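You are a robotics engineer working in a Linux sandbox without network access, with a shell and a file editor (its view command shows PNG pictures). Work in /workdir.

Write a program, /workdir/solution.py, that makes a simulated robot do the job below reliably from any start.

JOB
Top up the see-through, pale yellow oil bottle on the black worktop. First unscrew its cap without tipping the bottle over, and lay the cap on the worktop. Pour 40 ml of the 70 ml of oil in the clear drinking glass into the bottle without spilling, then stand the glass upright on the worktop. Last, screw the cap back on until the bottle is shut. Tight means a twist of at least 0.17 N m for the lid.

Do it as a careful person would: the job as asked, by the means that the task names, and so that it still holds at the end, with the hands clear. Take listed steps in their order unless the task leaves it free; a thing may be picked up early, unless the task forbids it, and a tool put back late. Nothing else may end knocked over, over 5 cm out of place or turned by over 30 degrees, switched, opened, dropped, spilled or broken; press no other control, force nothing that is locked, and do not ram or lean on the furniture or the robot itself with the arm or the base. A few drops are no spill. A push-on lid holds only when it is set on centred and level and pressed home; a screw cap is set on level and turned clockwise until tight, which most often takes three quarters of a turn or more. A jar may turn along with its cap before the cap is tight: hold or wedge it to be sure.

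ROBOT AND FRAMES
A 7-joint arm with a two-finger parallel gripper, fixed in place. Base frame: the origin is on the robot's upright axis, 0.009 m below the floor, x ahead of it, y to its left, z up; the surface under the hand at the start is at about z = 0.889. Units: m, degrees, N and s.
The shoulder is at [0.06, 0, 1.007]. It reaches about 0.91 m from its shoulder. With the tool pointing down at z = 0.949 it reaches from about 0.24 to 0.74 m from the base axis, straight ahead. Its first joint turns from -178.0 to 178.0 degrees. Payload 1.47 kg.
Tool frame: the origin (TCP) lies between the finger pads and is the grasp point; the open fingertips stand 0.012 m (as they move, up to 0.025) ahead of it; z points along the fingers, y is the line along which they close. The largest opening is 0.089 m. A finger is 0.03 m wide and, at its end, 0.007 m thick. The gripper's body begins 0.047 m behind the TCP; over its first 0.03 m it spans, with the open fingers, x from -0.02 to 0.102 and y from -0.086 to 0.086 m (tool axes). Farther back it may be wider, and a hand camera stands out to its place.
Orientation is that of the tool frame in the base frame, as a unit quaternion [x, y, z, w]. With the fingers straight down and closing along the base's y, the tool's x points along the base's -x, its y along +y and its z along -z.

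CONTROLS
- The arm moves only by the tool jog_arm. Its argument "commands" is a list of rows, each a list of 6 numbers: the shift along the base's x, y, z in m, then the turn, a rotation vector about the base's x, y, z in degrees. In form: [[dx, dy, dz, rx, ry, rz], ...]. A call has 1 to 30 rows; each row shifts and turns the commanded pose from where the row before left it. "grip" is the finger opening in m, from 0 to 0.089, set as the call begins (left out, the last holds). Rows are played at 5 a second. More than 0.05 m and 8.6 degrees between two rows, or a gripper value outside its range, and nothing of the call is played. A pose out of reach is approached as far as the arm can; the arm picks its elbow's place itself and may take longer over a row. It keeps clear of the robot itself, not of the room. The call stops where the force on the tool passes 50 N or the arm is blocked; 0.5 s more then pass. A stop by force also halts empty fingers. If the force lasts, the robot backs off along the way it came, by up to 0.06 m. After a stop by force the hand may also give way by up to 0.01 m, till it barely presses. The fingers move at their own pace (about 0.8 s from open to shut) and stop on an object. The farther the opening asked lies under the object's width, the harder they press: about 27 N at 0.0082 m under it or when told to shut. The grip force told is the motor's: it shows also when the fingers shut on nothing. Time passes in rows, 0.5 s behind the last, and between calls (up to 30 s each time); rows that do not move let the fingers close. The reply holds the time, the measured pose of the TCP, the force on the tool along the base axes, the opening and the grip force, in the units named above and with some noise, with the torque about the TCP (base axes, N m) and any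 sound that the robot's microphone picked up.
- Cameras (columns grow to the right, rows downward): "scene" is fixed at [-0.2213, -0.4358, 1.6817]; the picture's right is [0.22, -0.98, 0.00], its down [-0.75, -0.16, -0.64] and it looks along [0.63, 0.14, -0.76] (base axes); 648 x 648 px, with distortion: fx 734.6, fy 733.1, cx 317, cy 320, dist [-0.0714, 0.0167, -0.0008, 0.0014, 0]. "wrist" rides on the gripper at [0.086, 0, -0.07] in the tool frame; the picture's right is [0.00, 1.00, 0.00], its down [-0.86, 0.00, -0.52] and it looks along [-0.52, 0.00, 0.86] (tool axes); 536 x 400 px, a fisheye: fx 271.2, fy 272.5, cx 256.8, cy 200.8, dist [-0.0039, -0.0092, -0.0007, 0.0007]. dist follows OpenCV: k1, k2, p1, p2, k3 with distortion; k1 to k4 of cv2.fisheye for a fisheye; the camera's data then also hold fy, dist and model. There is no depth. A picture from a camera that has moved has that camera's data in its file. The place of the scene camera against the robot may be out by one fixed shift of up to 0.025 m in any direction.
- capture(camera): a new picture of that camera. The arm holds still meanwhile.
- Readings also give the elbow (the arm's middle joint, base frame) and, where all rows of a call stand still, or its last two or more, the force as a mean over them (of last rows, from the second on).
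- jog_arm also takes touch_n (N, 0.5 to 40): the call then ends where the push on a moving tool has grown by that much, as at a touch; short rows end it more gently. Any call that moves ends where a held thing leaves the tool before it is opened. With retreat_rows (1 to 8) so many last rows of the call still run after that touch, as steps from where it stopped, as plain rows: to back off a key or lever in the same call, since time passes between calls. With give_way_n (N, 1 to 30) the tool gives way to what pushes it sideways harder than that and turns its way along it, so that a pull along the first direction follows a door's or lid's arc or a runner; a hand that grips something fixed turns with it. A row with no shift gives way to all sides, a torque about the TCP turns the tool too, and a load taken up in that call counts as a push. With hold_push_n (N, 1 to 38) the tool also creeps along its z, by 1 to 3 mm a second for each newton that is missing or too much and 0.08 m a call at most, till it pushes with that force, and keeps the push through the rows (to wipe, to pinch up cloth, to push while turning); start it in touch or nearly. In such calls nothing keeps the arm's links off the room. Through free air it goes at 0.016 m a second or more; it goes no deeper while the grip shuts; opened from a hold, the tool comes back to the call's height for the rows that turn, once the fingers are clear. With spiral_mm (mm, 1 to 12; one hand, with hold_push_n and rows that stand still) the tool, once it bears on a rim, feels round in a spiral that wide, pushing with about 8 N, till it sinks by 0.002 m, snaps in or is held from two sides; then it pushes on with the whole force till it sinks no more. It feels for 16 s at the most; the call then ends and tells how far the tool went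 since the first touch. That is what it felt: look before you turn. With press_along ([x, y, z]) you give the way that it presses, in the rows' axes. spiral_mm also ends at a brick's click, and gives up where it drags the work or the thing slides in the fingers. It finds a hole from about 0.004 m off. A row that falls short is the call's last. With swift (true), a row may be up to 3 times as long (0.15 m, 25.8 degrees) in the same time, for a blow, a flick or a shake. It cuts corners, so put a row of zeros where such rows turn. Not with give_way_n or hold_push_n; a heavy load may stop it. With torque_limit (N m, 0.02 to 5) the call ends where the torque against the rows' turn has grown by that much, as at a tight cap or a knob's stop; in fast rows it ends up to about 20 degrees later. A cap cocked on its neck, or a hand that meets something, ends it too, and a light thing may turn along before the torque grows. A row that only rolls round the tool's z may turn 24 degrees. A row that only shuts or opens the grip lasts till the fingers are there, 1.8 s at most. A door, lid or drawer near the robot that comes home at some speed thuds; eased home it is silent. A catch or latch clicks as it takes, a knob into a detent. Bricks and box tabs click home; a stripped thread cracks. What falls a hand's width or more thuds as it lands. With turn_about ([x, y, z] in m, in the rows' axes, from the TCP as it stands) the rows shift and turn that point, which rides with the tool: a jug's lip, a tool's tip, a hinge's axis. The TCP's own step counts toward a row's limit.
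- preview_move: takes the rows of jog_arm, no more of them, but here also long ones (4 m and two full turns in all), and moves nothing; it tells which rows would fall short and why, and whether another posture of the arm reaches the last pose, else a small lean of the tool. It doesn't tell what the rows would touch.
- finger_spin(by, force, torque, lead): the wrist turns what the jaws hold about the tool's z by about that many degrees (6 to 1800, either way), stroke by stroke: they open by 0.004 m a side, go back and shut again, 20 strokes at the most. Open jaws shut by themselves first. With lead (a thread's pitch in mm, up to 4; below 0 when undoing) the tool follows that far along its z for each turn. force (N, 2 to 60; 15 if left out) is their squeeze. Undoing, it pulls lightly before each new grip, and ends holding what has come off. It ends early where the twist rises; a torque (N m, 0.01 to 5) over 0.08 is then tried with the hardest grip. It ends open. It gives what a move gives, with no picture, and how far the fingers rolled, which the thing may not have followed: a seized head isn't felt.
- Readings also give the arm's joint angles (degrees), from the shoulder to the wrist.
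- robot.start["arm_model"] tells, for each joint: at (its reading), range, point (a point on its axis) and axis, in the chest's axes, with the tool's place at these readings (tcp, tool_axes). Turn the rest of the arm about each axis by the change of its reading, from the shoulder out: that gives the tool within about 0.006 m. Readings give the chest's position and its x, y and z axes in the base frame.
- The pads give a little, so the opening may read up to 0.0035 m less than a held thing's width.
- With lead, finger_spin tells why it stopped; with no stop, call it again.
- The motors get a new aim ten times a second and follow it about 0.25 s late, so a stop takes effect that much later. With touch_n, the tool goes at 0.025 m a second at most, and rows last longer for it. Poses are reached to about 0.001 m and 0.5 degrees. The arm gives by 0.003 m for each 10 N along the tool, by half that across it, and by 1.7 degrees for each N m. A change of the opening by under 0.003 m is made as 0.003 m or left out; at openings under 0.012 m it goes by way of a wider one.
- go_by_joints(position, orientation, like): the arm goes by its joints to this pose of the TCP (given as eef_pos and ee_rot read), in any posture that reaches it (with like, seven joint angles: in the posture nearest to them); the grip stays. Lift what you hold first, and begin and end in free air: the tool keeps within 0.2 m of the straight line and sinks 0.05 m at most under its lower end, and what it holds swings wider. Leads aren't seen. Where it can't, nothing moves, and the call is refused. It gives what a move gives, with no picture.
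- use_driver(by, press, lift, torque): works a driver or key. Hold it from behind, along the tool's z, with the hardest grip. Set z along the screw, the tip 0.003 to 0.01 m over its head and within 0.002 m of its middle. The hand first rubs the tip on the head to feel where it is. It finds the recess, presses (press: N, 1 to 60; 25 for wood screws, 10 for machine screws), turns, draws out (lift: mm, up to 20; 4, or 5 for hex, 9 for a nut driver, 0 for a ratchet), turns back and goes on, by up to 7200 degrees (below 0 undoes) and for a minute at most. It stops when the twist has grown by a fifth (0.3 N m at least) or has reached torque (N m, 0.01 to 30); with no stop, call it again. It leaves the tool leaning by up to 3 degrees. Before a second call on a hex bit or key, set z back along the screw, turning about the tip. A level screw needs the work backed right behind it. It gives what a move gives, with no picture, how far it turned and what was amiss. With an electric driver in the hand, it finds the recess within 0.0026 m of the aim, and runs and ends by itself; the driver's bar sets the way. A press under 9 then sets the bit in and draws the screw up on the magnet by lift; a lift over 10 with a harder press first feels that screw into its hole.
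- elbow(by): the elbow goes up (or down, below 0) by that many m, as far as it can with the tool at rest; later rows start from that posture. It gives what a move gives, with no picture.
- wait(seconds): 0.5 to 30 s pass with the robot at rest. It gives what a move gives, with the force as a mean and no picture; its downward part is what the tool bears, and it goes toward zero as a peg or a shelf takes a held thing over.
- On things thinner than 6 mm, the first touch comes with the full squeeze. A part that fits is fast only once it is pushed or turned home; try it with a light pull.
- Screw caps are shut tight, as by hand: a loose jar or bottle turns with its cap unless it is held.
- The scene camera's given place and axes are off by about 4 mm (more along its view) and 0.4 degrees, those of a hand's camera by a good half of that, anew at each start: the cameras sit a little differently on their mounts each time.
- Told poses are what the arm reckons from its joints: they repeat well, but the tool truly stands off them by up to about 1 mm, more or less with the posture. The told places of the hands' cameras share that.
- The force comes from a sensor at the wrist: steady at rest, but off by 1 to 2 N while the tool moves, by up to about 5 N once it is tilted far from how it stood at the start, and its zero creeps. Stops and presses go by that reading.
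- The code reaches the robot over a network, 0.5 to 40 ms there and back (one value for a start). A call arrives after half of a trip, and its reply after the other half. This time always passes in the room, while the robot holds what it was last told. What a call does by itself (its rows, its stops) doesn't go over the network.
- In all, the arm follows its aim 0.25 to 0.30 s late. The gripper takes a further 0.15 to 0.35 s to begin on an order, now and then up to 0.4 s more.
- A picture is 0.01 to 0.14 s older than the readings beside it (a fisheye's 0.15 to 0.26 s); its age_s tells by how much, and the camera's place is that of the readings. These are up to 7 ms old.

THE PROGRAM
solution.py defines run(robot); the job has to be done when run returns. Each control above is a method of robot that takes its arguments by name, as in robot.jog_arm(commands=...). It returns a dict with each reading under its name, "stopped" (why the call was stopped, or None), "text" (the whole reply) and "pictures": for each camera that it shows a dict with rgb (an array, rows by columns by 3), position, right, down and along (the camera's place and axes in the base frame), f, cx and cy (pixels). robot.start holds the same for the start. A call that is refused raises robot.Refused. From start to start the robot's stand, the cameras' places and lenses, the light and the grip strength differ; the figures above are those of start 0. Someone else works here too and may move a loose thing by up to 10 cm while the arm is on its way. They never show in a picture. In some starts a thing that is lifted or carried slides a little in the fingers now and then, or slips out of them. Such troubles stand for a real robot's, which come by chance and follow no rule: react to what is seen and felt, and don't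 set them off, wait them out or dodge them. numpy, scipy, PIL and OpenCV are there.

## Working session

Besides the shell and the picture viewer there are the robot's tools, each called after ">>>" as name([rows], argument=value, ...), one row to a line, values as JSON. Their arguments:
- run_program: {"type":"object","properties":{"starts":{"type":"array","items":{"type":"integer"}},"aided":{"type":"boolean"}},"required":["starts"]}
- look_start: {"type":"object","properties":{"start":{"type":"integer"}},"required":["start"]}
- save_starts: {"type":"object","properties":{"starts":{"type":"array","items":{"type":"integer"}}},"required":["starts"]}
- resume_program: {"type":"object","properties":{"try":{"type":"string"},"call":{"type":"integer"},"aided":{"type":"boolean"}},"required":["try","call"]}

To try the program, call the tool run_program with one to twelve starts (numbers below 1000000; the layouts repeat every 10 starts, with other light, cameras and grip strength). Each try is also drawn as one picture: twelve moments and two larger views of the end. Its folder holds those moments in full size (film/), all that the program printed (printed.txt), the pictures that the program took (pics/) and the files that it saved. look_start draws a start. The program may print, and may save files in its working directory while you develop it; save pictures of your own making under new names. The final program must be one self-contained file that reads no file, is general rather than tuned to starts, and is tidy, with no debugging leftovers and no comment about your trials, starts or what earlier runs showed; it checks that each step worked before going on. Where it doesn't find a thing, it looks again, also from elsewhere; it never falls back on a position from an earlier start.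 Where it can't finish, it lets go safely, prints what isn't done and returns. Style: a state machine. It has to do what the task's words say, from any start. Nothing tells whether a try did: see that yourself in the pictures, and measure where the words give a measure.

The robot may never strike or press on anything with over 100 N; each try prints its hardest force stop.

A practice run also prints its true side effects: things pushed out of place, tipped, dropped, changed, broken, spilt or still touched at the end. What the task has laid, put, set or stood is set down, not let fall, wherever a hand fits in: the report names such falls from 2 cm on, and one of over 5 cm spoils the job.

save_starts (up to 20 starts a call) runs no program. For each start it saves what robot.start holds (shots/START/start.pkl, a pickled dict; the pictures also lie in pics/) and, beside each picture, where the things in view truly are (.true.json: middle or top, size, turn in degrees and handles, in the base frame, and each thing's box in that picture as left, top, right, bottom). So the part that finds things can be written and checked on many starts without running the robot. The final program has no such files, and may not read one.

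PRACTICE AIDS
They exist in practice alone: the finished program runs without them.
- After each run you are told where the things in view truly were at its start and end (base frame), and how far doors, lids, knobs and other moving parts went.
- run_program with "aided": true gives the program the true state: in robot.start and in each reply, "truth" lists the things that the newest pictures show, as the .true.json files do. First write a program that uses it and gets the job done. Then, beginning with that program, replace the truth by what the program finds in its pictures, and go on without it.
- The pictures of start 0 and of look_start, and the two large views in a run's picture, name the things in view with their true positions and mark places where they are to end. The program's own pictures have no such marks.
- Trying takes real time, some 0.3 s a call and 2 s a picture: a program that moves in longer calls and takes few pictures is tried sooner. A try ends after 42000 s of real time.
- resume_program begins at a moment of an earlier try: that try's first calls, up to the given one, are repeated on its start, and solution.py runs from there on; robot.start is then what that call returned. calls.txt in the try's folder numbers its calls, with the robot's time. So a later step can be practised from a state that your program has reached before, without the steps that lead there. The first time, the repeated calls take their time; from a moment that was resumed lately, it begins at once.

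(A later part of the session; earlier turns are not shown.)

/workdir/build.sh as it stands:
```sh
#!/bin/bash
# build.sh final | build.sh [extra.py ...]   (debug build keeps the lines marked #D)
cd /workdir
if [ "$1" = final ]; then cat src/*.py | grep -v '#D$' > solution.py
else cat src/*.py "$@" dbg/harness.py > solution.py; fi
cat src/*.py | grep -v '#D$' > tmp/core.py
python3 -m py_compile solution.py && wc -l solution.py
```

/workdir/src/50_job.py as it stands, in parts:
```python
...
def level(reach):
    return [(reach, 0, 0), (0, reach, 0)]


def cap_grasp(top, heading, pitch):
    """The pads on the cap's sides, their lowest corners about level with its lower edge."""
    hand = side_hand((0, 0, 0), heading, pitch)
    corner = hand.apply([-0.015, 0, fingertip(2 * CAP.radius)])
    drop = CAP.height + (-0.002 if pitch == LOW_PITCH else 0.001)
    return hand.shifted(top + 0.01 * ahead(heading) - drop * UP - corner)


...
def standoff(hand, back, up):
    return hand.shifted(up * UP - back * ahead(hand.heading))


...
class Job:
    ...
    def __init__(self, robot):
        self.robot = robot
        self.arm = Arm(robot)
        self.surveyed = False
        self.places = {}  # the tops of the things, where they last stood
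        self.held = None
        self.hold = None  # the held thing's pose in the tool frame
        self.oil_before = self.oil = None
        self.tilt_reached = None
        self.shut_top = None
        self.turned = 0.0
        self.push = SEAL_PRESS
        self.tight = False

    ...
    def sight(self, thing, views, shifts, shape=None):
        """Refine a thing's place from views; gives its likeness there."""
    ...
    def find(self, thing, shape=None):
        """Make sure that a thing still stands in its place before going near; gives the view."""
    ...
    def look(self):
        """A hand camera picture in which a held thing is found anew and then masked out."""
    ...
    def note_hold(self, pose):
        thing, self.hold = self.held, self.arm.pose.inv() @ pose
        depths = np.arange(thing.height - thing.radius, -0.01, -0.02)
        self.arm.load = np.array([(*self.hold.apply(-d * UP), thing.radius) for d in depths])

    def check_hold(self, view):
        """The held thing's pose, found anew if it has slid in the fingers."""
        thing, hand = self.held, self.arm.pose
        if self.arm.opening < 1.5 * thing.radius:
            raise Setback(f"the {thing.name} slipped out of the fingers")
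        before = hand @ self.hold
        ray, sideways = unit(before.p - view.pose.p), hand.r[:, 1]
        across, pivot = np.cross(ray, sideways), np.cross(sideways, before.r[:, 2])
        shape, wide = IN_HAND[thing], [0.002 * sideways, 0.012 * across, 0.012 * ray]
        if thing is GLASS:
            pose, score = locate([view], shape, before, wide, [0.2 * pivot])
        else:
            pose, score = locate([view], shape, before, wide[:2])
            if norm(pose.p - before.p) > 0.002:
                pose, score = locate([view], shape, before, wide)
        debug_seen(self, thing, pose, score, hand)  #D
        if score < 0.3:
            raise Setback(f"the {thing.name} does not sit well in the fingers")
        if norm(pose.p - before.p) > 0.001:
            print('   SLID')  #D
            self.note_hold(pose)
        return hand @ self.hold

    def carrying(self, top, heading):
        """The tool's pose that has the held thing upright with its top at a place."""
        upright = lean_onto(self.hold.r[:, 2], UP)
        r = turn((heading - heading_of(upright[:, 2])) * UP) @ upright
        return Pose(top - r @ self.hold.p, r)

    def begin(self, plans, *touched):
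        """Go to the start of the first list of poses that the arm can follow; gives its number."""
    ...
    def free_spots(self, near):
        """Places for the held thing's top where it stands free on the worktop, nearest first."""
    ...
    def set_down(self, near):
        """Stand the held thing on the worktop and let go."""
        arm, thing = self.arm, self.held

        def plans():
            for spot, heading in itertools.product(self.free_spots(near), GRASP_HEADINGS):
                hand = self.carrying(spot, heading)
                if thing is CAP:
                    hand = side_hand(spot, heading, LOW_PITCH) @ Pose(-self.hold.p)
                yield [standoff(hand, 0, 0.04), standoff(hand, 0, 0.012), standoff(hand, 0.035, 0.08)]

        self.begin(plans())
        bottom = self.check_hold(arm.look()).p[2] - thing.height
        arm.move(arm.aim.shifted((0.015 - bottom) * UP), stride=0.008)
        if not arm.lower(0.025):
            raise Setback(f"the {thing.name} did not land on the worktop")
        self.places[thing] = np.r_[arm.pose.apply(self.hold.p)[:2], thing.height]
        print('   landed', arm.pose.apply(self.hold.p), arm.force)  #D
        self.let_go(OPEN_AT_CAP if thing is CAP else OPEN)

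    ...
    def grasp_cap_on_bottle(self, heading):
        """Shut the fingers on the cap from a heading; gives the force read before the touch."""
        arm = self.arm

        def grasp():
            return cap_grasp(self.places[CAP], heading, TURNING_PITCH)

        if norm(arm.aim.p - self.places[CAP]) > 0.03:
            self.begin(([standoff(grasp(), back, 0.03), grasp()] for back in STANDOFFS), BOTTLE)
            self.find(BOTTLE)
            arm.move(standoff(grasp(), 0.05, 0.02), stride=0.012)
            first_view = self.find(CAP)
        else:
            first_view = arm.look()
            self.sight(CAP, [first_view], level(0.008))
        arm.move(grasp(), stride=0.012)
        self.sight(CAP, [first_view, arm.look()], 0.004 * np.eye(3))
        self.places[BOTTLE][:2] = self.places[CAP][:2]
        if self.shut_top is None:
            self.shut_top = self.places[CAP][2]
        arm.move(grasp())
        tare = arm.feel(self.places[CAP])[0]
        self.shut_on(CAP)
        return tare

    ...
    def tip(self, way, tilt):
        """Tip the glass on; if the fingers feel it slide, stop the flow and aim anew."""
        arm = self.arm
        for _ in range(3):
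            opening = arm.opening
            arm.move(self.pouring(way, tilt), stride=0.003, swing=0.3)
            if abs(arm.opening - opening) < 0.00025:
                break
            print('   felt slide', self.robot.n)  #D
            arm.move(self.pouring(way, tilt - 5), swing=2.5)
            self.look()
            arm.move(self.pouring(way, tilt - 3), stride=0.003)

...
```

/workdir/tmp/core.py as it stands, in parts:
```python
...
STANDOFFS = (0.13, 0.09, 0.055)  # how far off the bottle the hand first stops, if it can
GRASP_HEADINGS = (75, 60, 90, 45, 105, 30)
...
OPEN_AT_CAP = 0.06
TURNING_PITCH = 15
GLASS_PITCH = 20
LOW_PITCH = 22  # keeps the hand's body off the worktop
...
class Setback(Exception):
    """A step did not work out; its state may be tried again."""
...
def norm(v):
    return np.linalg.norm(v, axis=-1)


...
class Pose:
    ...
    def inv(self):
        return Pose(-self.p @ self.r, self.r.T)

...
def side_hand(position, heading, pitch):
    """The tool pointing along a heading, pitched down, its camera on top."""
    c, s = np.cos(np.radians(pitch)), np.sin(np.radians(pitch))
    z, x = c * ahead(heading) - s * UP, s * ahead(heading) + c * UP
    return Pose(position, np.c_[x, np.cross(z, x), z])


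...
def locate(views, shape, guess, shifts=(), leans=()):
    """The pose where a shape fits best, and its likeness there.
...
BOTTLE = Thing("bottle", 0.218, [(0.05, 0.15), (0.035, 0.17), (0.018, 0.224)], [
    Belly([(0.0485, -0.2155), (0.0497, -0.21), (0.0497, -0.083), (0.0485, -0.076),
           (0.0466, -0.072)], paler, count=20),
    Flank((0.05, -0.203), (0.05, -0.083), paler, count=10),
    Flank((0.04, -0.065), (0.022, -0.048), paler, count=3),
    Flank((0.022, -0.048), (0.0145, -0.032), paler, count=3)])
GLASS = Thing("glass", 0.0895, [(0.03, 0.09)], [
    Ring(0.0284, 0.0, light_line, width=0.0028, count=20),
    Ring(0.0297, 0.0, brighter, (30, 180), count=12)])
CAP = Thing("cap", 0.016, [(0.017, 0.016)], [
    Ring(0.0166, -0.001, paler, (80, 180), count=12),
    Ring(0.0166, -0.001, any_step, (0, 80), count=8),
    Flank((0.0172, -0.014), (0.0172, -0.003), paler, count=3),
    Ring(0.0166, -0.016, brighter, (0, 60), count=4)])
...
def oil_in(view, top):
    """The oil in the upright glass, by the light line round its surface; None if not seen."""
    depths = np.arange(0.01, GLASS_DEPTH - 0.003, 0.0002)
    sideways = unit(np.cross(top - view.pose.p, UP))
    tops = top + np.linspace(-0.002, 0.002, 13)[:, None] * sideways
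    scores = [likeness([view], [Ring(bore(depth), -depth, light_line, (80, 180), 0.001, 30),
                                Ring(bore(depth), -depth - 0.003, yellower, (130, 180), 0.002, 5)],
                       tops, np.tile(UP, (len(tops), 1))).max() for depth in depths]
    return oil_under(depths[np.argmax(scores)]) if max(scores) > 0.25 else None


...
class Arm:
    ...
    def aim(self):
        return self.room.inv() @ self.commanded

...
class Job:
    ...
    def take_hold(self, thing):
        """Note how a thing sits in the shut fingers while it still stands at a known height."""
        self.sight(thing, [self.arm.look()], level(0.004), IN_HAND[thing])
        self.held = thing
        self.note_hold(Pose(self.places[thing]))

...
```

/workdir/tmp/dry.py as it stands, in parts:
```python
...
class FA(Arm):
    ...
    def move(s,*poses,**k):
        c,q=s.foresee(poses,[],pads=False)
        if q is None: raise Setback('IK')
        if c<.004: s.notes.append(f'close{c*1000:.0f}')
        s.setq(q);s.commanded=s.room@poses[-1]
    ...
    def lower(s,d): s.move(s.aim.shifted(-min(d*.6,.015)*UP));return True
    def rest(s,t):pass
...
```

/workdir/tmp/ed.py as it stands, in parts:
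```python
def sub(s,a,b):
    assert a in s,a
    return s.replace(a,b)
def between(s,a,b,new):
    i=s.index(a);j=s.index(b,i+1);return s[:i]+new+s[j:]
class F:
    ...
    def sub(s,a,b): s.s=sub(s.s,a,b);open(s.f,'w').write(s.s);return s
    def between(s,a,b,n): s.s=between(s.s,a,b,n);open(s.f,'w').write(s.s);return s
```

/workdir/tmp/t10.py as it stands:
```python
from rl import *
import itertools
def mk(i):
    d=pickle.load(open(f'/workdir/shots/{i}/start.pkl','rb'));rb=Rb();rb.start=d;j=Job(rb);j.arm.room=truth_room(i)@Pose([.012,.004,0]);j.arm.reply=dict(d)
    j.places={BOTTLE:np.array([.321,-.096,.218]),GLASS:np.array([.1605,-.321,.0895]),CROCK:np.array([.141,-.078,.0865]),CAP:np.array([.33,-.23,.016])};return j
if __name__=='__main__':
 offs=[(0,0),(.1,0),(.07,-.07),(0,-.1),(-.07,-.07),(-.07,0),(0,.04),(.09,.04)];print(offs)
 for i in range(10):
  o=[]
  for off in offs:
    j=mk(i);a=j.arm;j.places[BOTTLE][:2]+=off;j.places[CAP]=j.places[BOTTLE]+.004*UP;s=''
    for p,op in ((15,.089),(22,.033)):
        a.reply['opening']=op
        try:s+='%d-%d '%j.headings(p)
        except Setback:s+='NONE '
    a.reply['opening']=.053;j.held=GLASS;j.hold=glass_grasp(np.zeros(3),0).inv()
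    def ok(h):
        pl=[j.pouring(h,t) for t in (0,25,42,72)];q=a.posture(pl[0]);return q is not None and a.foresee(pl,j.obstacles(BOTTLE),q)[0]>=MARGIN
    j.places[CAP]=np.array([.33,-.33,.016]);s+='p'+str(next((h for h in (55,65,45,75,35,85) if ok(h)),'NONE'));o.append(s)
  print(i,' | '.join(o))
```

```bash
cd /workdir && sed -n '331,$p' src/50_job.py; cat tmp/ed.py; cat tmp/dry.py; ls dbg; cat dbg/x3.py
```

```text
        arm.room, arm.mount, self.surveyed = room, calibration[1], True
        debug_room(self)  #D
        return self.take_stock([view.place(room, arm.mount) for view in views[1:]])

    def look_round(self):
        views = [self.arm.look() for lookout in LOOKOUTS
                 if self.arm.take_posture(side_hand(*lookout), self.obstacles())]
        if len(views) < 3:
            raise Setback("the arm cannot get to its lookouts")
        return views

    def take_stock(self, views):
        """Find all things on the worktop, and go on with what is left to do."""
        low, high = np.array(WORKTOP)
        whole = np.diag(np.r_[(high - low) / 2, 0])[:2]
        for thing in (BOTTLE, GLASS, CROCK, CAP):
            pose, score = locate(views, thing.shape, Pose([*(low + high) / 2, thing.height]), whole)
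            debug_seen(self, thing, pose, score)  #D
            if thing is CAP and score < 0.62:
                guess = Pose([*self.places[BOTTLE][:2], SHUT_CAP_TOP])
                pose, score = locate(views, CAP.shape, guess, 0.006 * np.eye(3))
                debug_seen(self, thing, pose, score)  #D
            if score < SEEN:
                raise Setback(f"the {thing.name} is not to be seen")
            self.places[thing] = pose.p
        if self.topped_up:
            return self.tighten if self.capped else self.take_cap
        return self.loosen if self.capped else self.reach_glass

    def loosen(self):
        """One anticlockwise stroke."""
        arm = self.arm
        first, last = self.headings(TURNING_PITCH)
        tare = self.grasp_cap_on_bottle(first)
        loaded = self.stroke(last - first, self.push, tare)
        twist = self.release_cap() - loaded
        print('   twist', twist, 'push', self.push, 'turned', self.turned)  #D
        if twist > SLIP_LEVER * self.push:
            self.push = SEAL_PRESS + 2
            raise Setback("the bottle turns along with its cap")
        self.push, self.turned = TURNING_PRESS, self.turned + last - first
        return self.lift_cap if self.turned > 330 else self.loosen

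    def lift_cap(self):
        """Lift the cap off, unless the bottle's weight still hangs on it."""
        arm = self.arm
        tare = self.grasp_cap_on_bottle(np.mean(self.headings(TURNING_PITCH)))
        self.take_hold(CAP)
        seat = arm.aim
        for rise in (0.004, 0.01, 0.025):
            arm.move(seat.shifted(rise * UP), stride=0.002)
            weight = (tare - arm.feel(self.places[CAP])[0])[2]
            debug_state(self, 'lift', weight, tare)  #D
            if weight > 0.7:
                arm.move(seat, stride=0.002)
                self.let_go()
                if self.turned > 900:
                    raise Setback("the cap does not come off")
                return self.loosen
        return self.lay_cap

    def lay_cap(self):
        self.look()
        self.set_down(CAP_SPOT)
        self.back_off()
        self.find(CAP)
        return self.take_cap if self.topped_up else self.reach_glass

    def reach_glass(self):
        arm = self.arm
        arm.grip(OPEN)
        grasps = (glass_grasp(self.places[GLASS], h) for h in GRASP_HEADINGS)
        self.begin(([standoff(g, 0.07, 0.1), standoff(g, 0.07, 0), g] for g in grasps), GLASS)
        heading = arm.aim.heading
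        self.find(GLASS)
        grasp = glass_grasp(self.places[GLASS], heading)
        arm.move(standoff(grasp, 0.06, 0.03), grasp, stride=0.012)
        return self.gauge

    def gauge(self):
        """With the open fingers round the standing glass, read how much oil is in it."""
        view = self.look()
        self.sight(GLASS, [view], level(0.012))
        oil = oil_in(view, self.places[GLASS])
        if oil is None:
            raise Setback("the oil's level is not to be seen")
        self.oil = oil
        if self.oil_before is None:
            self.oil_before = oil
        print('   oil', oil, 'poured', self.poured, 'tilt', self.tilt_reached)  #D
        if not self.topped_up:
            return self.lift_glass
        self.back_off()
        return self.take_cap

    def lift_glass(self):
        arm = self.arm
        arm.move(glass_grasp(self.places[GLASS], arm.aim.heading), stride=0.005)
        self.shut_on(GLASS)
        self.take_hold(GLASS)
        arm.move(arm.aim.shifted(0.04 * UP), stride=0.008)
        self.look()
        return self.pour

    def pour(self):
        """Tip the glass as far as leaves the right amount in it."""
        arm = self.arm
        wanted = self.oil_before - OIL_WANTED
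        final = tilt_keeping(wanted)
        if self.tilt_reached is not None:
            final += np.clip(self.tilt_reached - tilt_keeping(self.oil), 0, 4)
        brim = tilt_keeping(self.oil) - 5
        options = list(itertools.product((0.06, 0.0), POURING_WAYS))
        plans = ([standoff(self.pouring(way, 0), back, 0)]
                 + [self.pouring(way, tilt) for tilt in (0, 25, 42, final)] for back, way in options)
        _, way = options[self.begin(plans, BOTTLE)]
        self.find(BOTTLE, OPEN_BOTTLE)
        arm.move(self.pouring(way, 0), stride=0.01)
        self.find(BOTTLE, OPEN_BOTTLE)
        arm.move(self.pouring(way, 25), self.pouring(way, 42), stride=0.006, swing=2.5)
        self.look()
        arm.move(self.pouring(way, brim), stride=0.003, swing=1.0)
        try:
            for step, tilt in enumerate(np.linspace(brim, final, int(final - brim) + 2)[1:]):
                if step % 6 == 0:
                    self.look()
                self.tip(way, tilt)
            arm.rest(5.0)
            self.tilt_reached = final
            self.look()  #D
        finally:
            arm.move(*(self.pouring(way, tilt) for tilt in (50, 42, 25, 0)),
                     stride=0.008, swing=2.5)
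        return self.stand_glass

    def stand_glass(self):
        self.set_down(self.places[GLASS])
        return self.gauge

    def take_cap(self):
        arm = self.arm
        arm.grip(OPEN_AT_CAP)
        grasps = (cap_grasp(self.places[CAP], h, LOW_PITCH) for h in GRASP_HEADINGS)
        self.begin(([standoff(g, 0.03, 0.07), standoff(g, 0, 0.004)] for g in grasps), CAP)
        heading = arm.aim.heading
        self.find(CAP)
        arm.move(cap_grasp(self.places[CAP] + 0.005 * UP, heading, LOW_PITCH), stride=0.01)
        self.sight(CAP, [arm.look()], level(0.008))
        arm.move(cap_grasp(self.places[CAP], heading, LOW_PITCH), stride=0.002)
        self.shut_on(CAP)
        self.take_hold(CAP)
        arm.move(arm.aim.shifted(0.04 * UP), stride=0.008)
        self.look()
        return self.seat_cap

    def seat_cap(self):
        """Hook the tipped cap's skirt behind the neck, level it, and lower it onto the thread."""
        arm = self.arm
        heading = np.mean(self.headings(LOW_PITCH))

        def at_mouth(forward, aside, up, tip):
            offset = forward * ahead(heading) + aside * ahead(heading + 90) + up * UP
            tipped = Pose(self.places[BOTTLE] + offset, turn(tip * ahead(heading - 90)))
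            return tipped @ self.carrying(CAP.height * UP, heading)

        self.begin(([at_mouth(-back, 0, 0.01, 0), at_mouth(0, 0, 0.01, 15)] for back in STANDOFFS),
                   BOTTLE)
        self.find(BOTTLE, OPEN_BOTTLE)
        for aside in (0.0, 0.002, -0.002):
            arm.move(at_mouth(-0.06, 0, 0.01, 0), stride=0.01)
            self.find(BOTTLE, OPEN_BOTTLE)
            arm.move(at_mouth(-0.004, aside, 0.01, 15), stride=0.008, swing=3.0)
            self.look()
            arm.move(at_mouth(-0.004, aside, 0.006, 15), stride=0.002)
            arm.lower(0.01)
            up = (arm.pose @ self.hold).apply(-CAP.height * UP)[2] - BOTTLE.height + 0.001
            arm.move(at_mouth(-0.004, aside, up, 15), at_mouth(0.003, aside, up, 15),
                     at_mouth(0.002, aside, up - 0.003, 0), stride=0.001, swing=2.0)
            landed = arm.lower(0.014)
            top = arm.pose.apply(self.hold.p)
            debug_state(self, 'landed', np.r_[up, top], 0)  #D
            if landed and top[2] < BOTTLE.height + CAP.height - 0.005:
                self.places[CAP] = np.r_[top[:2], self.shut_top + THREAD_RISE]
                self.let_go(OPEN_AT_CAP)
                self.push, self.turned = TURNING_PRESS, 0.0
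                return self.tighten
            arm.move(arm.aim.shifted(0.016 * UP), stride=0.004)
        raise Setback("the cap does not go over the neck")

    def tighten(self):
        """One clockwise stroke; the last ones are pressed hard, and the bottle's slip limits them."""
        first, last = self.headings(TURNING_PITCH)
        sealing = self.push > TURNING_PRESS
        if sealing:
            last = min(last, first + 35)
        tare = self.grasp_cap_on_bottle(last)
        twist = self.stroke(first - last, self.push, tare) - self.release_cap()
        self.turned += last - first
        print('   twist', twist, 'push', self.push, 'turned', self.turned, 'rise', self.places[CAP][2] - self.shut_top)  #D
        binds = twist > SLIP_LEVER * self.push
        if binds and sealing:
            if self.turned < 200 and self.places[CAP][2] > self.shut_top + THREAD_RISE / 2:
                print("The cap sits cocked on the neck; it comes off again.")
                self.turned = 0.0
                return self.loosen
            self.tight = True
            return self.withdraw
        if binds or self.turned > 230:
            self.push = SEAL_PRESS - 2
        if self.turned > 900:
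            raise Setback("the cap does not get tight")
        return self.tighten

    def recover(self):
        """Get clear, and look where everything is now."""
        if not self.surveyed:
            return self.survey
        self.get_clear()
        return self.take_stock(self.look_round())

    def withdraw(self):
        if self.surveyed:
            self.get_clear()
        self.arm.look(); debug_seen(self, CAP, Pose(self.places[CAP]), 0)  #D


def run(robot):
    Job(robot).run()
def sub(s,a,b):
    assert a in s,a
    return s.replace(a,b)
def between(s,a,b,new):
    i=s.index(a);j=s.index(b,i+1);return s[:i]+new+s[j:]
class F:
    def __init__(s,n):
        import glob;s.f=glob.glob('/workdir/src/'+n+'*')[0] if n[0].isdigit() else n;s.s=open(s.f).read()
    def sub(s,a,b): s.s=sub(s.s,a,b);open(s.f,'w').write(s.s);return s
    def between(s,a,b,n): s.s=between(s.s,a,b,n);open(s.f,'w').write(s.s);return s
# kinematic dry run: planning only
from t10 import *
import core
class FA(Arm):
    def setq(s,q):
        t=s.room@s.links(q)[2];s.reply.update({'joint angles':q,'eef_pos':t.p,'ee_rot':Rotation.from_matrix(t.r).as_quat()});s.commanded=t
    def move(s,*poses,**k):
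        c,q=s.foresee(poses,[],pads=False)
        if q is None: raise Setback('IK')
        if c<.004: s.notes.append(f'close{c*1000:.0f}')
        s.setq(q);s.commanded=s.room@poses[-1]
    def travel(s,goal,cyl):
        r=s.route(goal,cyl)
        if r:s.move(*r)
        return bool(r)
    def grip(s,o): s.reply['opening']=o;return o
    def lower(s,d): s.move(s.aim.shifted(-min(d*.6,.015)*UP));return True
    def rest(s,t):pass
    def look(s):pass
    def feel(s,a):return np.zeros(3),0.
class FJ(Job):
    def sight(s,*a):return 1
    def find(s,*a):pass
    def look(s):pass
    def check_hold(s,v):return s.arm.pose@s.hold
    def shut_on(s,t):s.arm.grip(.033 if t is CAP else .053)
    def stroke(s,a,push,tare):
        s.arm.move(*[swung(s.arm.aim,s.places[CAP],a*k/4) for k in (1,2,3,4)]);return .3*(a<0 and s.turned>230)
def dry(i,moves):
    j0=mk(i);j=FJ(j0.robot);j.arm=a=FA(j0.robot);a.reply=dict(a.reply);a.room=j0.arm.room;a.notes=[];j.places=j0.places
    for t,d in moves: j.places[t][:2]+=d
    j.places[CAP]=j.places[BOTTLE]+.004*UP;a.setq(a.posture(side_hand(*LOOKOUTS[-1])))
    core.oil_in=lambda v,t:30. if j.tilt_reached else 70.
    st=j.loosen
    while st:
        try:st=st()
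        except Setback as e:return f'FAIL {st.__name__}: {e} {a.notes}'
    return 'ok '+' '.join(a.notes)
if __name__=='__main__':
  rng=np.random.default_rng(int(sys.argv[1]));n=0
  while n<int(sys.argv[2]):
    i=n%10;t=[BOTTLE,GLASS,GLASS,BOTTLE,CROCK][rng.integers(5)];d=rng.uniform(.05,.1)*ahead(rng.uniform(0,360))[:2];P=mk(i).places;p=P[t][:2]+d
    if p[1]>-t.radius-.005 or p[0]<t.radius or any(norm(p-P[o][:2])<t.radius+o.radius+.01 for o in (BOTTLE,GLASS,CROCK) if o is not t):continue
    n+=1;r=dry(i,[(t,d)])
    if r!='ok ':print(i,t.name,d.round(3),r,flush=True)
harness.py
sb3.py
x1.py
x2.py
x3.py

DEBUG_SETBACKS = 9
def _once(name, at=1):
    f = getattr(Job, name); n = [0]
    def g(self, *a):
        n[0] += 1
        if n[0] == at: raise Setback('injected')
        return f(self, *a)
    g.__name__ = name; setattr(Job, name, g)
_once('loosen', 3); _once('lay_cap'); _once('tip', 11); _once('seat_cap'); _once('tighten', 1)
```

```bash
cd /workdir/tmp && cat ../dbg/harness.py ../dbg/sb3.py brief.sh holds.py
```

```text
# ---- debug harness (not part of the final program) ----
import builtins, pickle, time, traceback
np.set_printoptions(precision=4, suppress=True, linewidth=220)
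_log = open("log.txt", "w")
def print(*a, **k): builtins.print(*a, file=_log, flush=True, **k)
class Spy:
    def __init__(s, robot):
        s.r = robot; s.start = robot.start; s.Refused = robot.Refused; s.n = 0; s.rec = []; s.tag = ''
        s.keep('start', {}, robot.start); s.true = None
        if RESUME:
            import base64; a = pickle.loads(base64.b64decode(RESUME))[3]; s.start = dict(a['reply'], arm_model=a['model']); s.rec[0].pop('arm_model', 0)
        elif 'truth' in robot.start:
            T = {t['name']: t for t in robot.start['truth']}
            if 'olive oil bottle' in T and 'table glass' in T:
                b = T['olive oil bottle']; o = np.array(b['centre']); o[2] = b['foot_top_z'][0]
                g = np.array(T['table glass']['centre']) - o
                s.true = Pose(o, turn((heading_of(g) - heading_of([-.1605, -.2247])) * UP)) @ Pose([-.333, .092, 0])
    def keep(s, name, k, r):
        d = {a: b for a, b in r.items() if a != 'pictures'}; d.update(call=name, args=k, n=s.n, tag=s.tag); s.rec.append(d); s.last = r
    def __getattr__(s, name):
        def f(**k):
            r = getattr(s.r, name)(**k); s.n += 1; s.keep(name, k, r)
            if r.get('stopped') and not any(x in k for x in ('touch_n', 'torque_limit', 'spiral_mm')): print('   !! call', s.n, name, 'stopped:', r['stopped'])
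            if r.get('sound'): print('   !! call', s.n, 'sound', r['sound'])
            return r
        return f
    def save(s): pickle.dump(s.rec, open('rec.pkl', 'wb'))
_run = run
def run(robot):
    global SPY
    SPY = Spy(robot); t = time.process_time()
    try: _run(SPY)
    except Exception: print(traceback.format_exc()); builtins.print('EXCEPTION')
    finally: SPY.save(); print('calls', SPY.n, 'clock', SPY.last.get('clock'), 'cpu', round(time.process_time() - t))
DEBUG_SETBACKS = globals().get('DEBUG_SETBACKS', 0)
RESUME = globals().get('RESUME'); STOP_AT = globals().get('STOP_AT'); STATES = {}
THINGS = {t.name: t for t in (BOTTLE, GLASS, CAP, CROCK)}
def _plain(x):
    if isinstance(x, Pose): return ('Pose', x.p, x.r)
    if isinstance(x, Thing): return ('Thing', x.name)
    if isinstance(x, dict): return {_plain(k): _plain(v) for k, v in x.items() if not (isinstance(k, str) and k in ('robot', 'arm', 'pictures'))}
    return x.copy() if isinstance(x, np.ndarray) else x
def _rich(x):
    if isinstance(x, tuple) and x and isinstance(x[0], str): return Pose(x[1], x[2]) if x[0] == 'Pose' else THINGS[x[1]]
    if isinstance(x, dict): return {_rich(k): _rich(v) for k, v in x.items()}
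    return x
def debug_enter(job, state):
    global RESUME
    if RESUME:
        import base64; n, name, j, a = pickle.loads(base64.b64decode(RESUME)); RESUME = None
        job.__dict__.update(_rich(j)); job.arm.__dict__.update(_rich(a)); state = getattr(job, name); SPY.n = n; SPY.rec[0] = dict(job.arm.reply, **SPY.rec[0], arm_model=job.arm.model); SPY.rec[0]['n'] = n; debug_room(job)
    print(f"[{state.__name__}] call {SPY.n} t {job.arm.reply['clock']} wall {time.time() - WALL:.0f}"); SPY.tag = state.__name__
    STATES[SPY.n] = (SPY.n, state.__name__, _plain(job.__dict__), _plain(job.arm.__dict__)); pickle.dump(STATES, open('states.pkl', 'wb'))
    if state.__name__ == STOP_AT: raise SystemError('debug stop')
    return state
WALL = time.time()
Pose.tilt = property(lambda s: float(np.degrees(np.arccos(np.clip(s.r[2, 2], -1, 1)))))
NAMES = {'bottle': 'olive oil bottle', 'glass': 'table glass', 'cap': 'lid', 'crock': 'wooden lid'}
def _truth():
    for r in SPY.rec[::-1]:
        if r['call'] in ('capture', 'start'): return {t['name']: t for t in r.get('truth', [])}
def mm(v): return (1000 * np.asarray(v)).round(1)
def debug_room(job):
    a = job.arm; pickle.dump((a.room.p, a.room.r, a.mount.p, a.mount.r), open('cal.pkl', 'wb'))
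    print('   mount', mm(a.mount.p), 'room', a.room.p, round(heading_of(a.room.r[:, 0]), 1), 'err', SPY.true and Pose().step_to(SPY.true.inv() @ a.room))
def debug_seen(job, thing, pose, score, hand=None):
    t = _truth().get(NAMES[thing.name]); o = ''
    SPY.rec[-1].setdefault('seen', []).append((thing.name, pose.p.copy(), pose.r, score))
    if t:
        c = job.arm.room.inv().apply(t['centre']); o = f"err {mm(pose.apply(-thing.height / 2 * UP * (thing.name != 'crock')) - c)} tilt {pose.tilt:.1f}/{t['tilt']} yaw {t['yaw']}"
        if thing.name == 'cap' and 'olive oil bottle' in _truth(): o += f" rel {(t['yaw'] - _truth()['olive oil bottle']['yaw']) % 360}"
    print(f"   {SPY.n} {'held' if hand else 'seen'} {thing.name} {mm(hand.inv().apply(pose.p) if hand else pose.p)} s{score:.2f}", o)
def debug_state(job, tag, x, tare):
    a = job.arm; print(f"   {SPY.n} {tag} {np.round(x, 4)} p {mm(a.pose.p)} F {(a.force - tare).round(1)} Mz {a.reply['moment'][2]} op {a.opening} J {a.joints.round()}")
DEBUG_SETBACKS = 3
#!/bin/bash
# brief.sh N : condensed logs of the last N tries
for d in $(ls -d /workdir/runs/* | tail -${1:-1}); do echo "== $(basename $d)"; python3 - $d/log.txt <<'P'
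import sys,re
o=[];worst={}
for l in open(sys.argv[1]):
    l=l.strip()
    m=re.match(r'(\d+) (seen|held) (\w+) .* s([\d.]+)(?: err \[(.*?)\])?',l)
    if m:
        if float(m[4])>0:
            k=m[2]+' '+m[3];e=max(abs(float(x)) for x in m[5].split()) if m[5] else 0
            if e<100: w=worst.setdefault(k,[1,0,0,0]);w[:2]=min(w[:2],[float(m[4]),int(m[1])]);w[2:]=max(w[2:],[e,int(m[1])])
        last=m[1];continue
    if re.match(r'\d+ (turn|lift)|elbow|oil score|mount|landed',l):continue
    m=re.match(r'twist (\S+) push (\S+)',l)
    if m:o.append(f'{float(m[1]):.2f}/{float(m[2]):.0f}');continue
    m=re.match(r'\[(\w+)\] call (\d+)',l)
    if m:
        if not any(x.startswith('['+m[1]) for x in [y for y in o if y[0]=='['][-1:]):o.append(f'[{m[1]}@{m[2]}]')
        continue
    m=re.match(r'oil (\S+) poured (\S+)',l)
    if m:o.append(f'oil {float(m[1]):.1f}');continue
    m=re.match(r'\d+ landed (\[.*?\])',l)
    if m:o.append('landed'+' '.join(m[1].split()));continue
    o.append('slid@'+last if l=='SLID' else '<'+l[:140]+'>')
print(' '.join(o));print('   min score@call/max err@call:','; '.join(f'{k} {w[0]}@{w[1]}/{w[2]}@{w[3]}' for k,w in worst.items()))
P
done
import sys,re,glob,pickle
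for d in sorted(glob.glob('/workdir/runs/'+sys.argv[1]+'*')):
    rec={r['n']:r for r in pickle.load(open(d+'/rec.pkl','rb'))};o=[];last={}
    for l in open(d+'/log.txt'):
        m=re.search(r'(\d+) held (\w+) \[(.*?)\]',l)
        if m:
            p=[float(x) for x in m[3].split()];q=last.get(m[2])
            if q is None or max(abs(a-b) for a,b in zip(p,q))>1.5: o.append(f"{m[1]}:{m[2]}({p[0]},{p[2]})op{rec[int(m[1])-1]['opening']*1000:.1f}");last[m[2]]=p
    print(d.split('/')[-1],' '.join(o))
```

```bash
cd /workdir/tmp && cat > e_fix.py <<'E'
from ed import *
f=F('50')
f.between("        def grasp():\n            return cap_grasp(self.places[CAP], heading, TURNING_PITCH)","        self.places[BOTTLE][:2] = self.places[CAP][:2]",
'''        def grasp(heading):
            return cap_grasp(self.places[CAP], heading, TURNING_PITCH)

        if norm(arm.aim.p - self.places[CAP]) > 0.03:
            ways = itertools.product((heading,) + GRASP_HEADINGS, STANDOFFS)
            self.begin(([standoff(grasp(h), back, 0.03), grasp(h)] for h, back in ways), BOTTLE)
            self.find(BOTTLE)
            arm.move(standoff(grasp(arm.aim.heading), 0.05, 0.02), stride=0.012)
            first_view = self.find(CAP)
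            arm.move(grasp(arm.aim.heading), grasp(heading), stride=0.012)
        else:
            first_view = arm.look()
            self.sight(CAP, [first_view], level(0.008))
            arm.move(grasp(heading), stride=0.012)
        self.sight(CAP, [first_view, arm.look()], 0.004 * np.eye(3))
''')
f.sub("        arm.move(grasp())\n","        arm.move(grasp(heading))\n")
f.sub("        thing, self.hold = self.held, self.arm.pose.inv() @ pose\n","        thing, self.hold = self.held, self.arm.pose.inv() @ pose\n        self.hold_opening = self.arm.opening\n")
f.sub("        self.hold = None  # the held thing's pose in the tool frame\n","        self.hold = None  # the held thing's pose in the tool frame\n        self.hold_opening = None\n")
f.between("        if thing is GLASS:\n            pose, score = locate([view], shape, before, wide, [0.2","        else:\n",
'''        if thing is GLASS:
            pose, score = locate([view], shape, before, 0.001 * np.eye(3))
            slid = locate([view], shape, before, wide, [0.2 * pivot])
            if slid[1] > score + 0.04 or abs(self.arm.opening - self.hold_opening) > SLIDE_FELT:
                pose, score = slid
''')
f.sub("abs(arm.opening - opening) < 0.00025","abs(arm.opening - opening) < SLIDE_FELT")
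F('00').sub("TURNING_PITCH = 15\n","SLIDE_FELT = 0.00025  # the opening changes by more when the tapered glass slides\nTURNING_PITCH = 15\n")
f.between("        def plans():\n            for spot, heading","        if not arm.lower(0.025)",
'''        def placing(top, heading):
            if thing is CAP:
                return side_hand(top, heading, LOW_PITCH) @ Pose(-self.hold.p)
            return self.carrying(top, heading)

        hands = itertools.starmap(placing, itertools.product(self.free_spots(near), GRASP_HEADINGS))
        self.begin([standoff(hand, 0, 0.04), standoff(hand, 0, 0.012), standoff(hand, 0.035, 0.08)]
                   for hand in hands)
        top = np.r_[self.check_hold(arm.look()).p[:2], thing.height + 0.015]
        arm.move(placing(top, arm.aim.heading), stride=0.008)
''')
f.between('''        view = self.look()
        self.sight(GLASS, [view], level(0.012))''',"        if self.oil_before is None",
'''        readings = [np.nan]
        for _ in range(6):
            self.arm.rest(1.5)
            view = self.look()
            self.sight(GLASS, [view], level(0.012))
            readings.append(oil_in(view, self.places[GLASS]))
            if abs(readings[-1] - readings[-2]) < 1.0:
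                break
        else:
            raise Setback("the oil's level is not to be seen")
        self.oil = oil = np.mean(readings[-2:])
''')
F('35').sub("None if not seen","NaN if not seen").sub("if max(scores) > 0.25 else None","if max(scores) > 0.25 else np.nan")
E
python3 e_fix.py && cd .. && ./build.sh dbg/sb3.py && grep -n "def check_hold" -A32 src/50_job.py && cd tmp && cat t10.py && time python3 dry.py 5 10
```

```text
1439 solution.py
134:    def check_hold(self, view):
135-        """The held thing's pose, found anew if it has slid in the fingers."""
136-        thing, hand = self.held, self.arm.pose
137-        if self.arm.opening < 1.5 * thing.radius:
138-            raise Setback(f"the {thing.name} slipped out of the fingers")
139-        before = hand @ self.hold
140-        ray, sideways = unit(before.p - view.pose.p), hand.r[:, 1]
141-        across, pivot = np.cross(ray, sideways), np.cross(sideways, before.r[:, 2])
142-        shape, wide = IN_HAND[thing], [0.002 * sideways, 0.012 * across, 0.012 * ray]
143-        if thing is GLASS:
144-            pose, score = locate([view], shape, before, 0.001 * np.eye(3))
145-            slid = locate([view], shape, before, wide, [0.2 * pivot])
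146-            if slid[1] > score + 0.04 or abs(self.arm.opening - self.hold_opening) > SLIDE_FELT:
147-                pose, score = slid
148-        else:
149-            pose, score = locate([view], shape, before, wide[:2])
150-            if norm(pose.p - before.p) > 0.002:
151-                pose, score = locate([view], shape, before, wide)
152-        debug_seen(self, thing, pose, score, hand)  #D
153-        if score < 0.3:
154-            raise Setback(f"the {thing.name} does not sit well in the fingers")
155-        if norm(pose.p - before.p) > 0.001:
156-            print('   SLID')  #D
157-            self.note_hold(pose)
158-        return hand @ self.hold
159-
160-    def carrying(self, top, heading):
161-        """The tool's pose that has the held thing upright with its top at a place."""
162-        upright = lean_onto(self.hold.r[:, 2], UP)
163-        r = turn((heading - heading_of(upright[:, 2])) * UP) @ upright
164-        return Pose(top - r @ self.hold.p, r)
165-
166-    def begin(self, plans, *touched):
from rl import *
import itertools
def mk(i):
    d=pickle.load(open(f'/workdir/shots/{i}/start.pkl','rb'));rb=Rb();rb.start=d;j=Job(rb);j.arm.room=truth_room(i)@Pose([.012,.004,0]);j.arm.reply=dict(d)
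    j.places={BOTTLE:np.array([.321,-.096,.218]),GLASS:np.array([.1605,-.321,.0895]),CROCK:np.array([.141,-.078,.0865]),CAP:np.array([.33,-.23,.016])};return j
if __name__=='__main__':
 offs=[(0,0),(.1,0),(.07,-.07),(0,-.1),(-.07,-.07),(-.07,0),(0,.04),(.09,.04)];print(offs)
 for i in range(10):
  o=[]
  for off in offs:
    j=mk(i);a=j.arm;j.places[BOTTLE][:2]+=off;j.places[CAP]=j.places[BOTTLE]+.004*UP;s=''
    for p,op in ((15,.089),(22,.033)):
        a.reply['opening']=op
        try:s+='%d-%d '%j.headings(p)
        except Setback:s+='NONE '
    a.reply['opening']=.053;j.held=GLASS;j.hold=glass_grasp(np.zeros(3),0).inv()
    def ok(h):
        pl=[j.pouring(h,t) for t in (0,25,42,72)];q=a.posture(pl[0]);return q is not None and a.foresee(pl,j.obstacles(BOTTLE),q)[0]>=MARGIN
    j.places[CAP]=np.array([.33,-.33,.016]);s+='p'+str(next((h for h in (55,65,45,75,35,85) if ok(h)),'NONE'));o.append(s)
  print(i,' | '.join(o))
real	0m11.811s
user	0m11.876s
sys	0m0.055s
```

```bash
cd /workdir/tmp && cat > e_fix2.py <<'E'
from ed import *
f=F('50')
f.sub("        thing, self.hold = self.held, self.arm.pose.inv() @ pose\n        self.hold_opening = self.arm.opening\n","        thing, self.hold = self.held, self.arm.pose.inv() @ pose\n")
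f.sub("        self.held = thing\n        self.note_hold","        self.held, self.hold_opening = thing, self.arm.opening\n        self.note_hold")
f.sub("                pose, score = slid\n","                pose, score = slid\n            self.hold_opening = self.arm.opening\n")
E
python3 e_fix2.py && cd .. && ./build.sh dbg/sb3.py; nproc
```

```text
1439 solution.py
2
```

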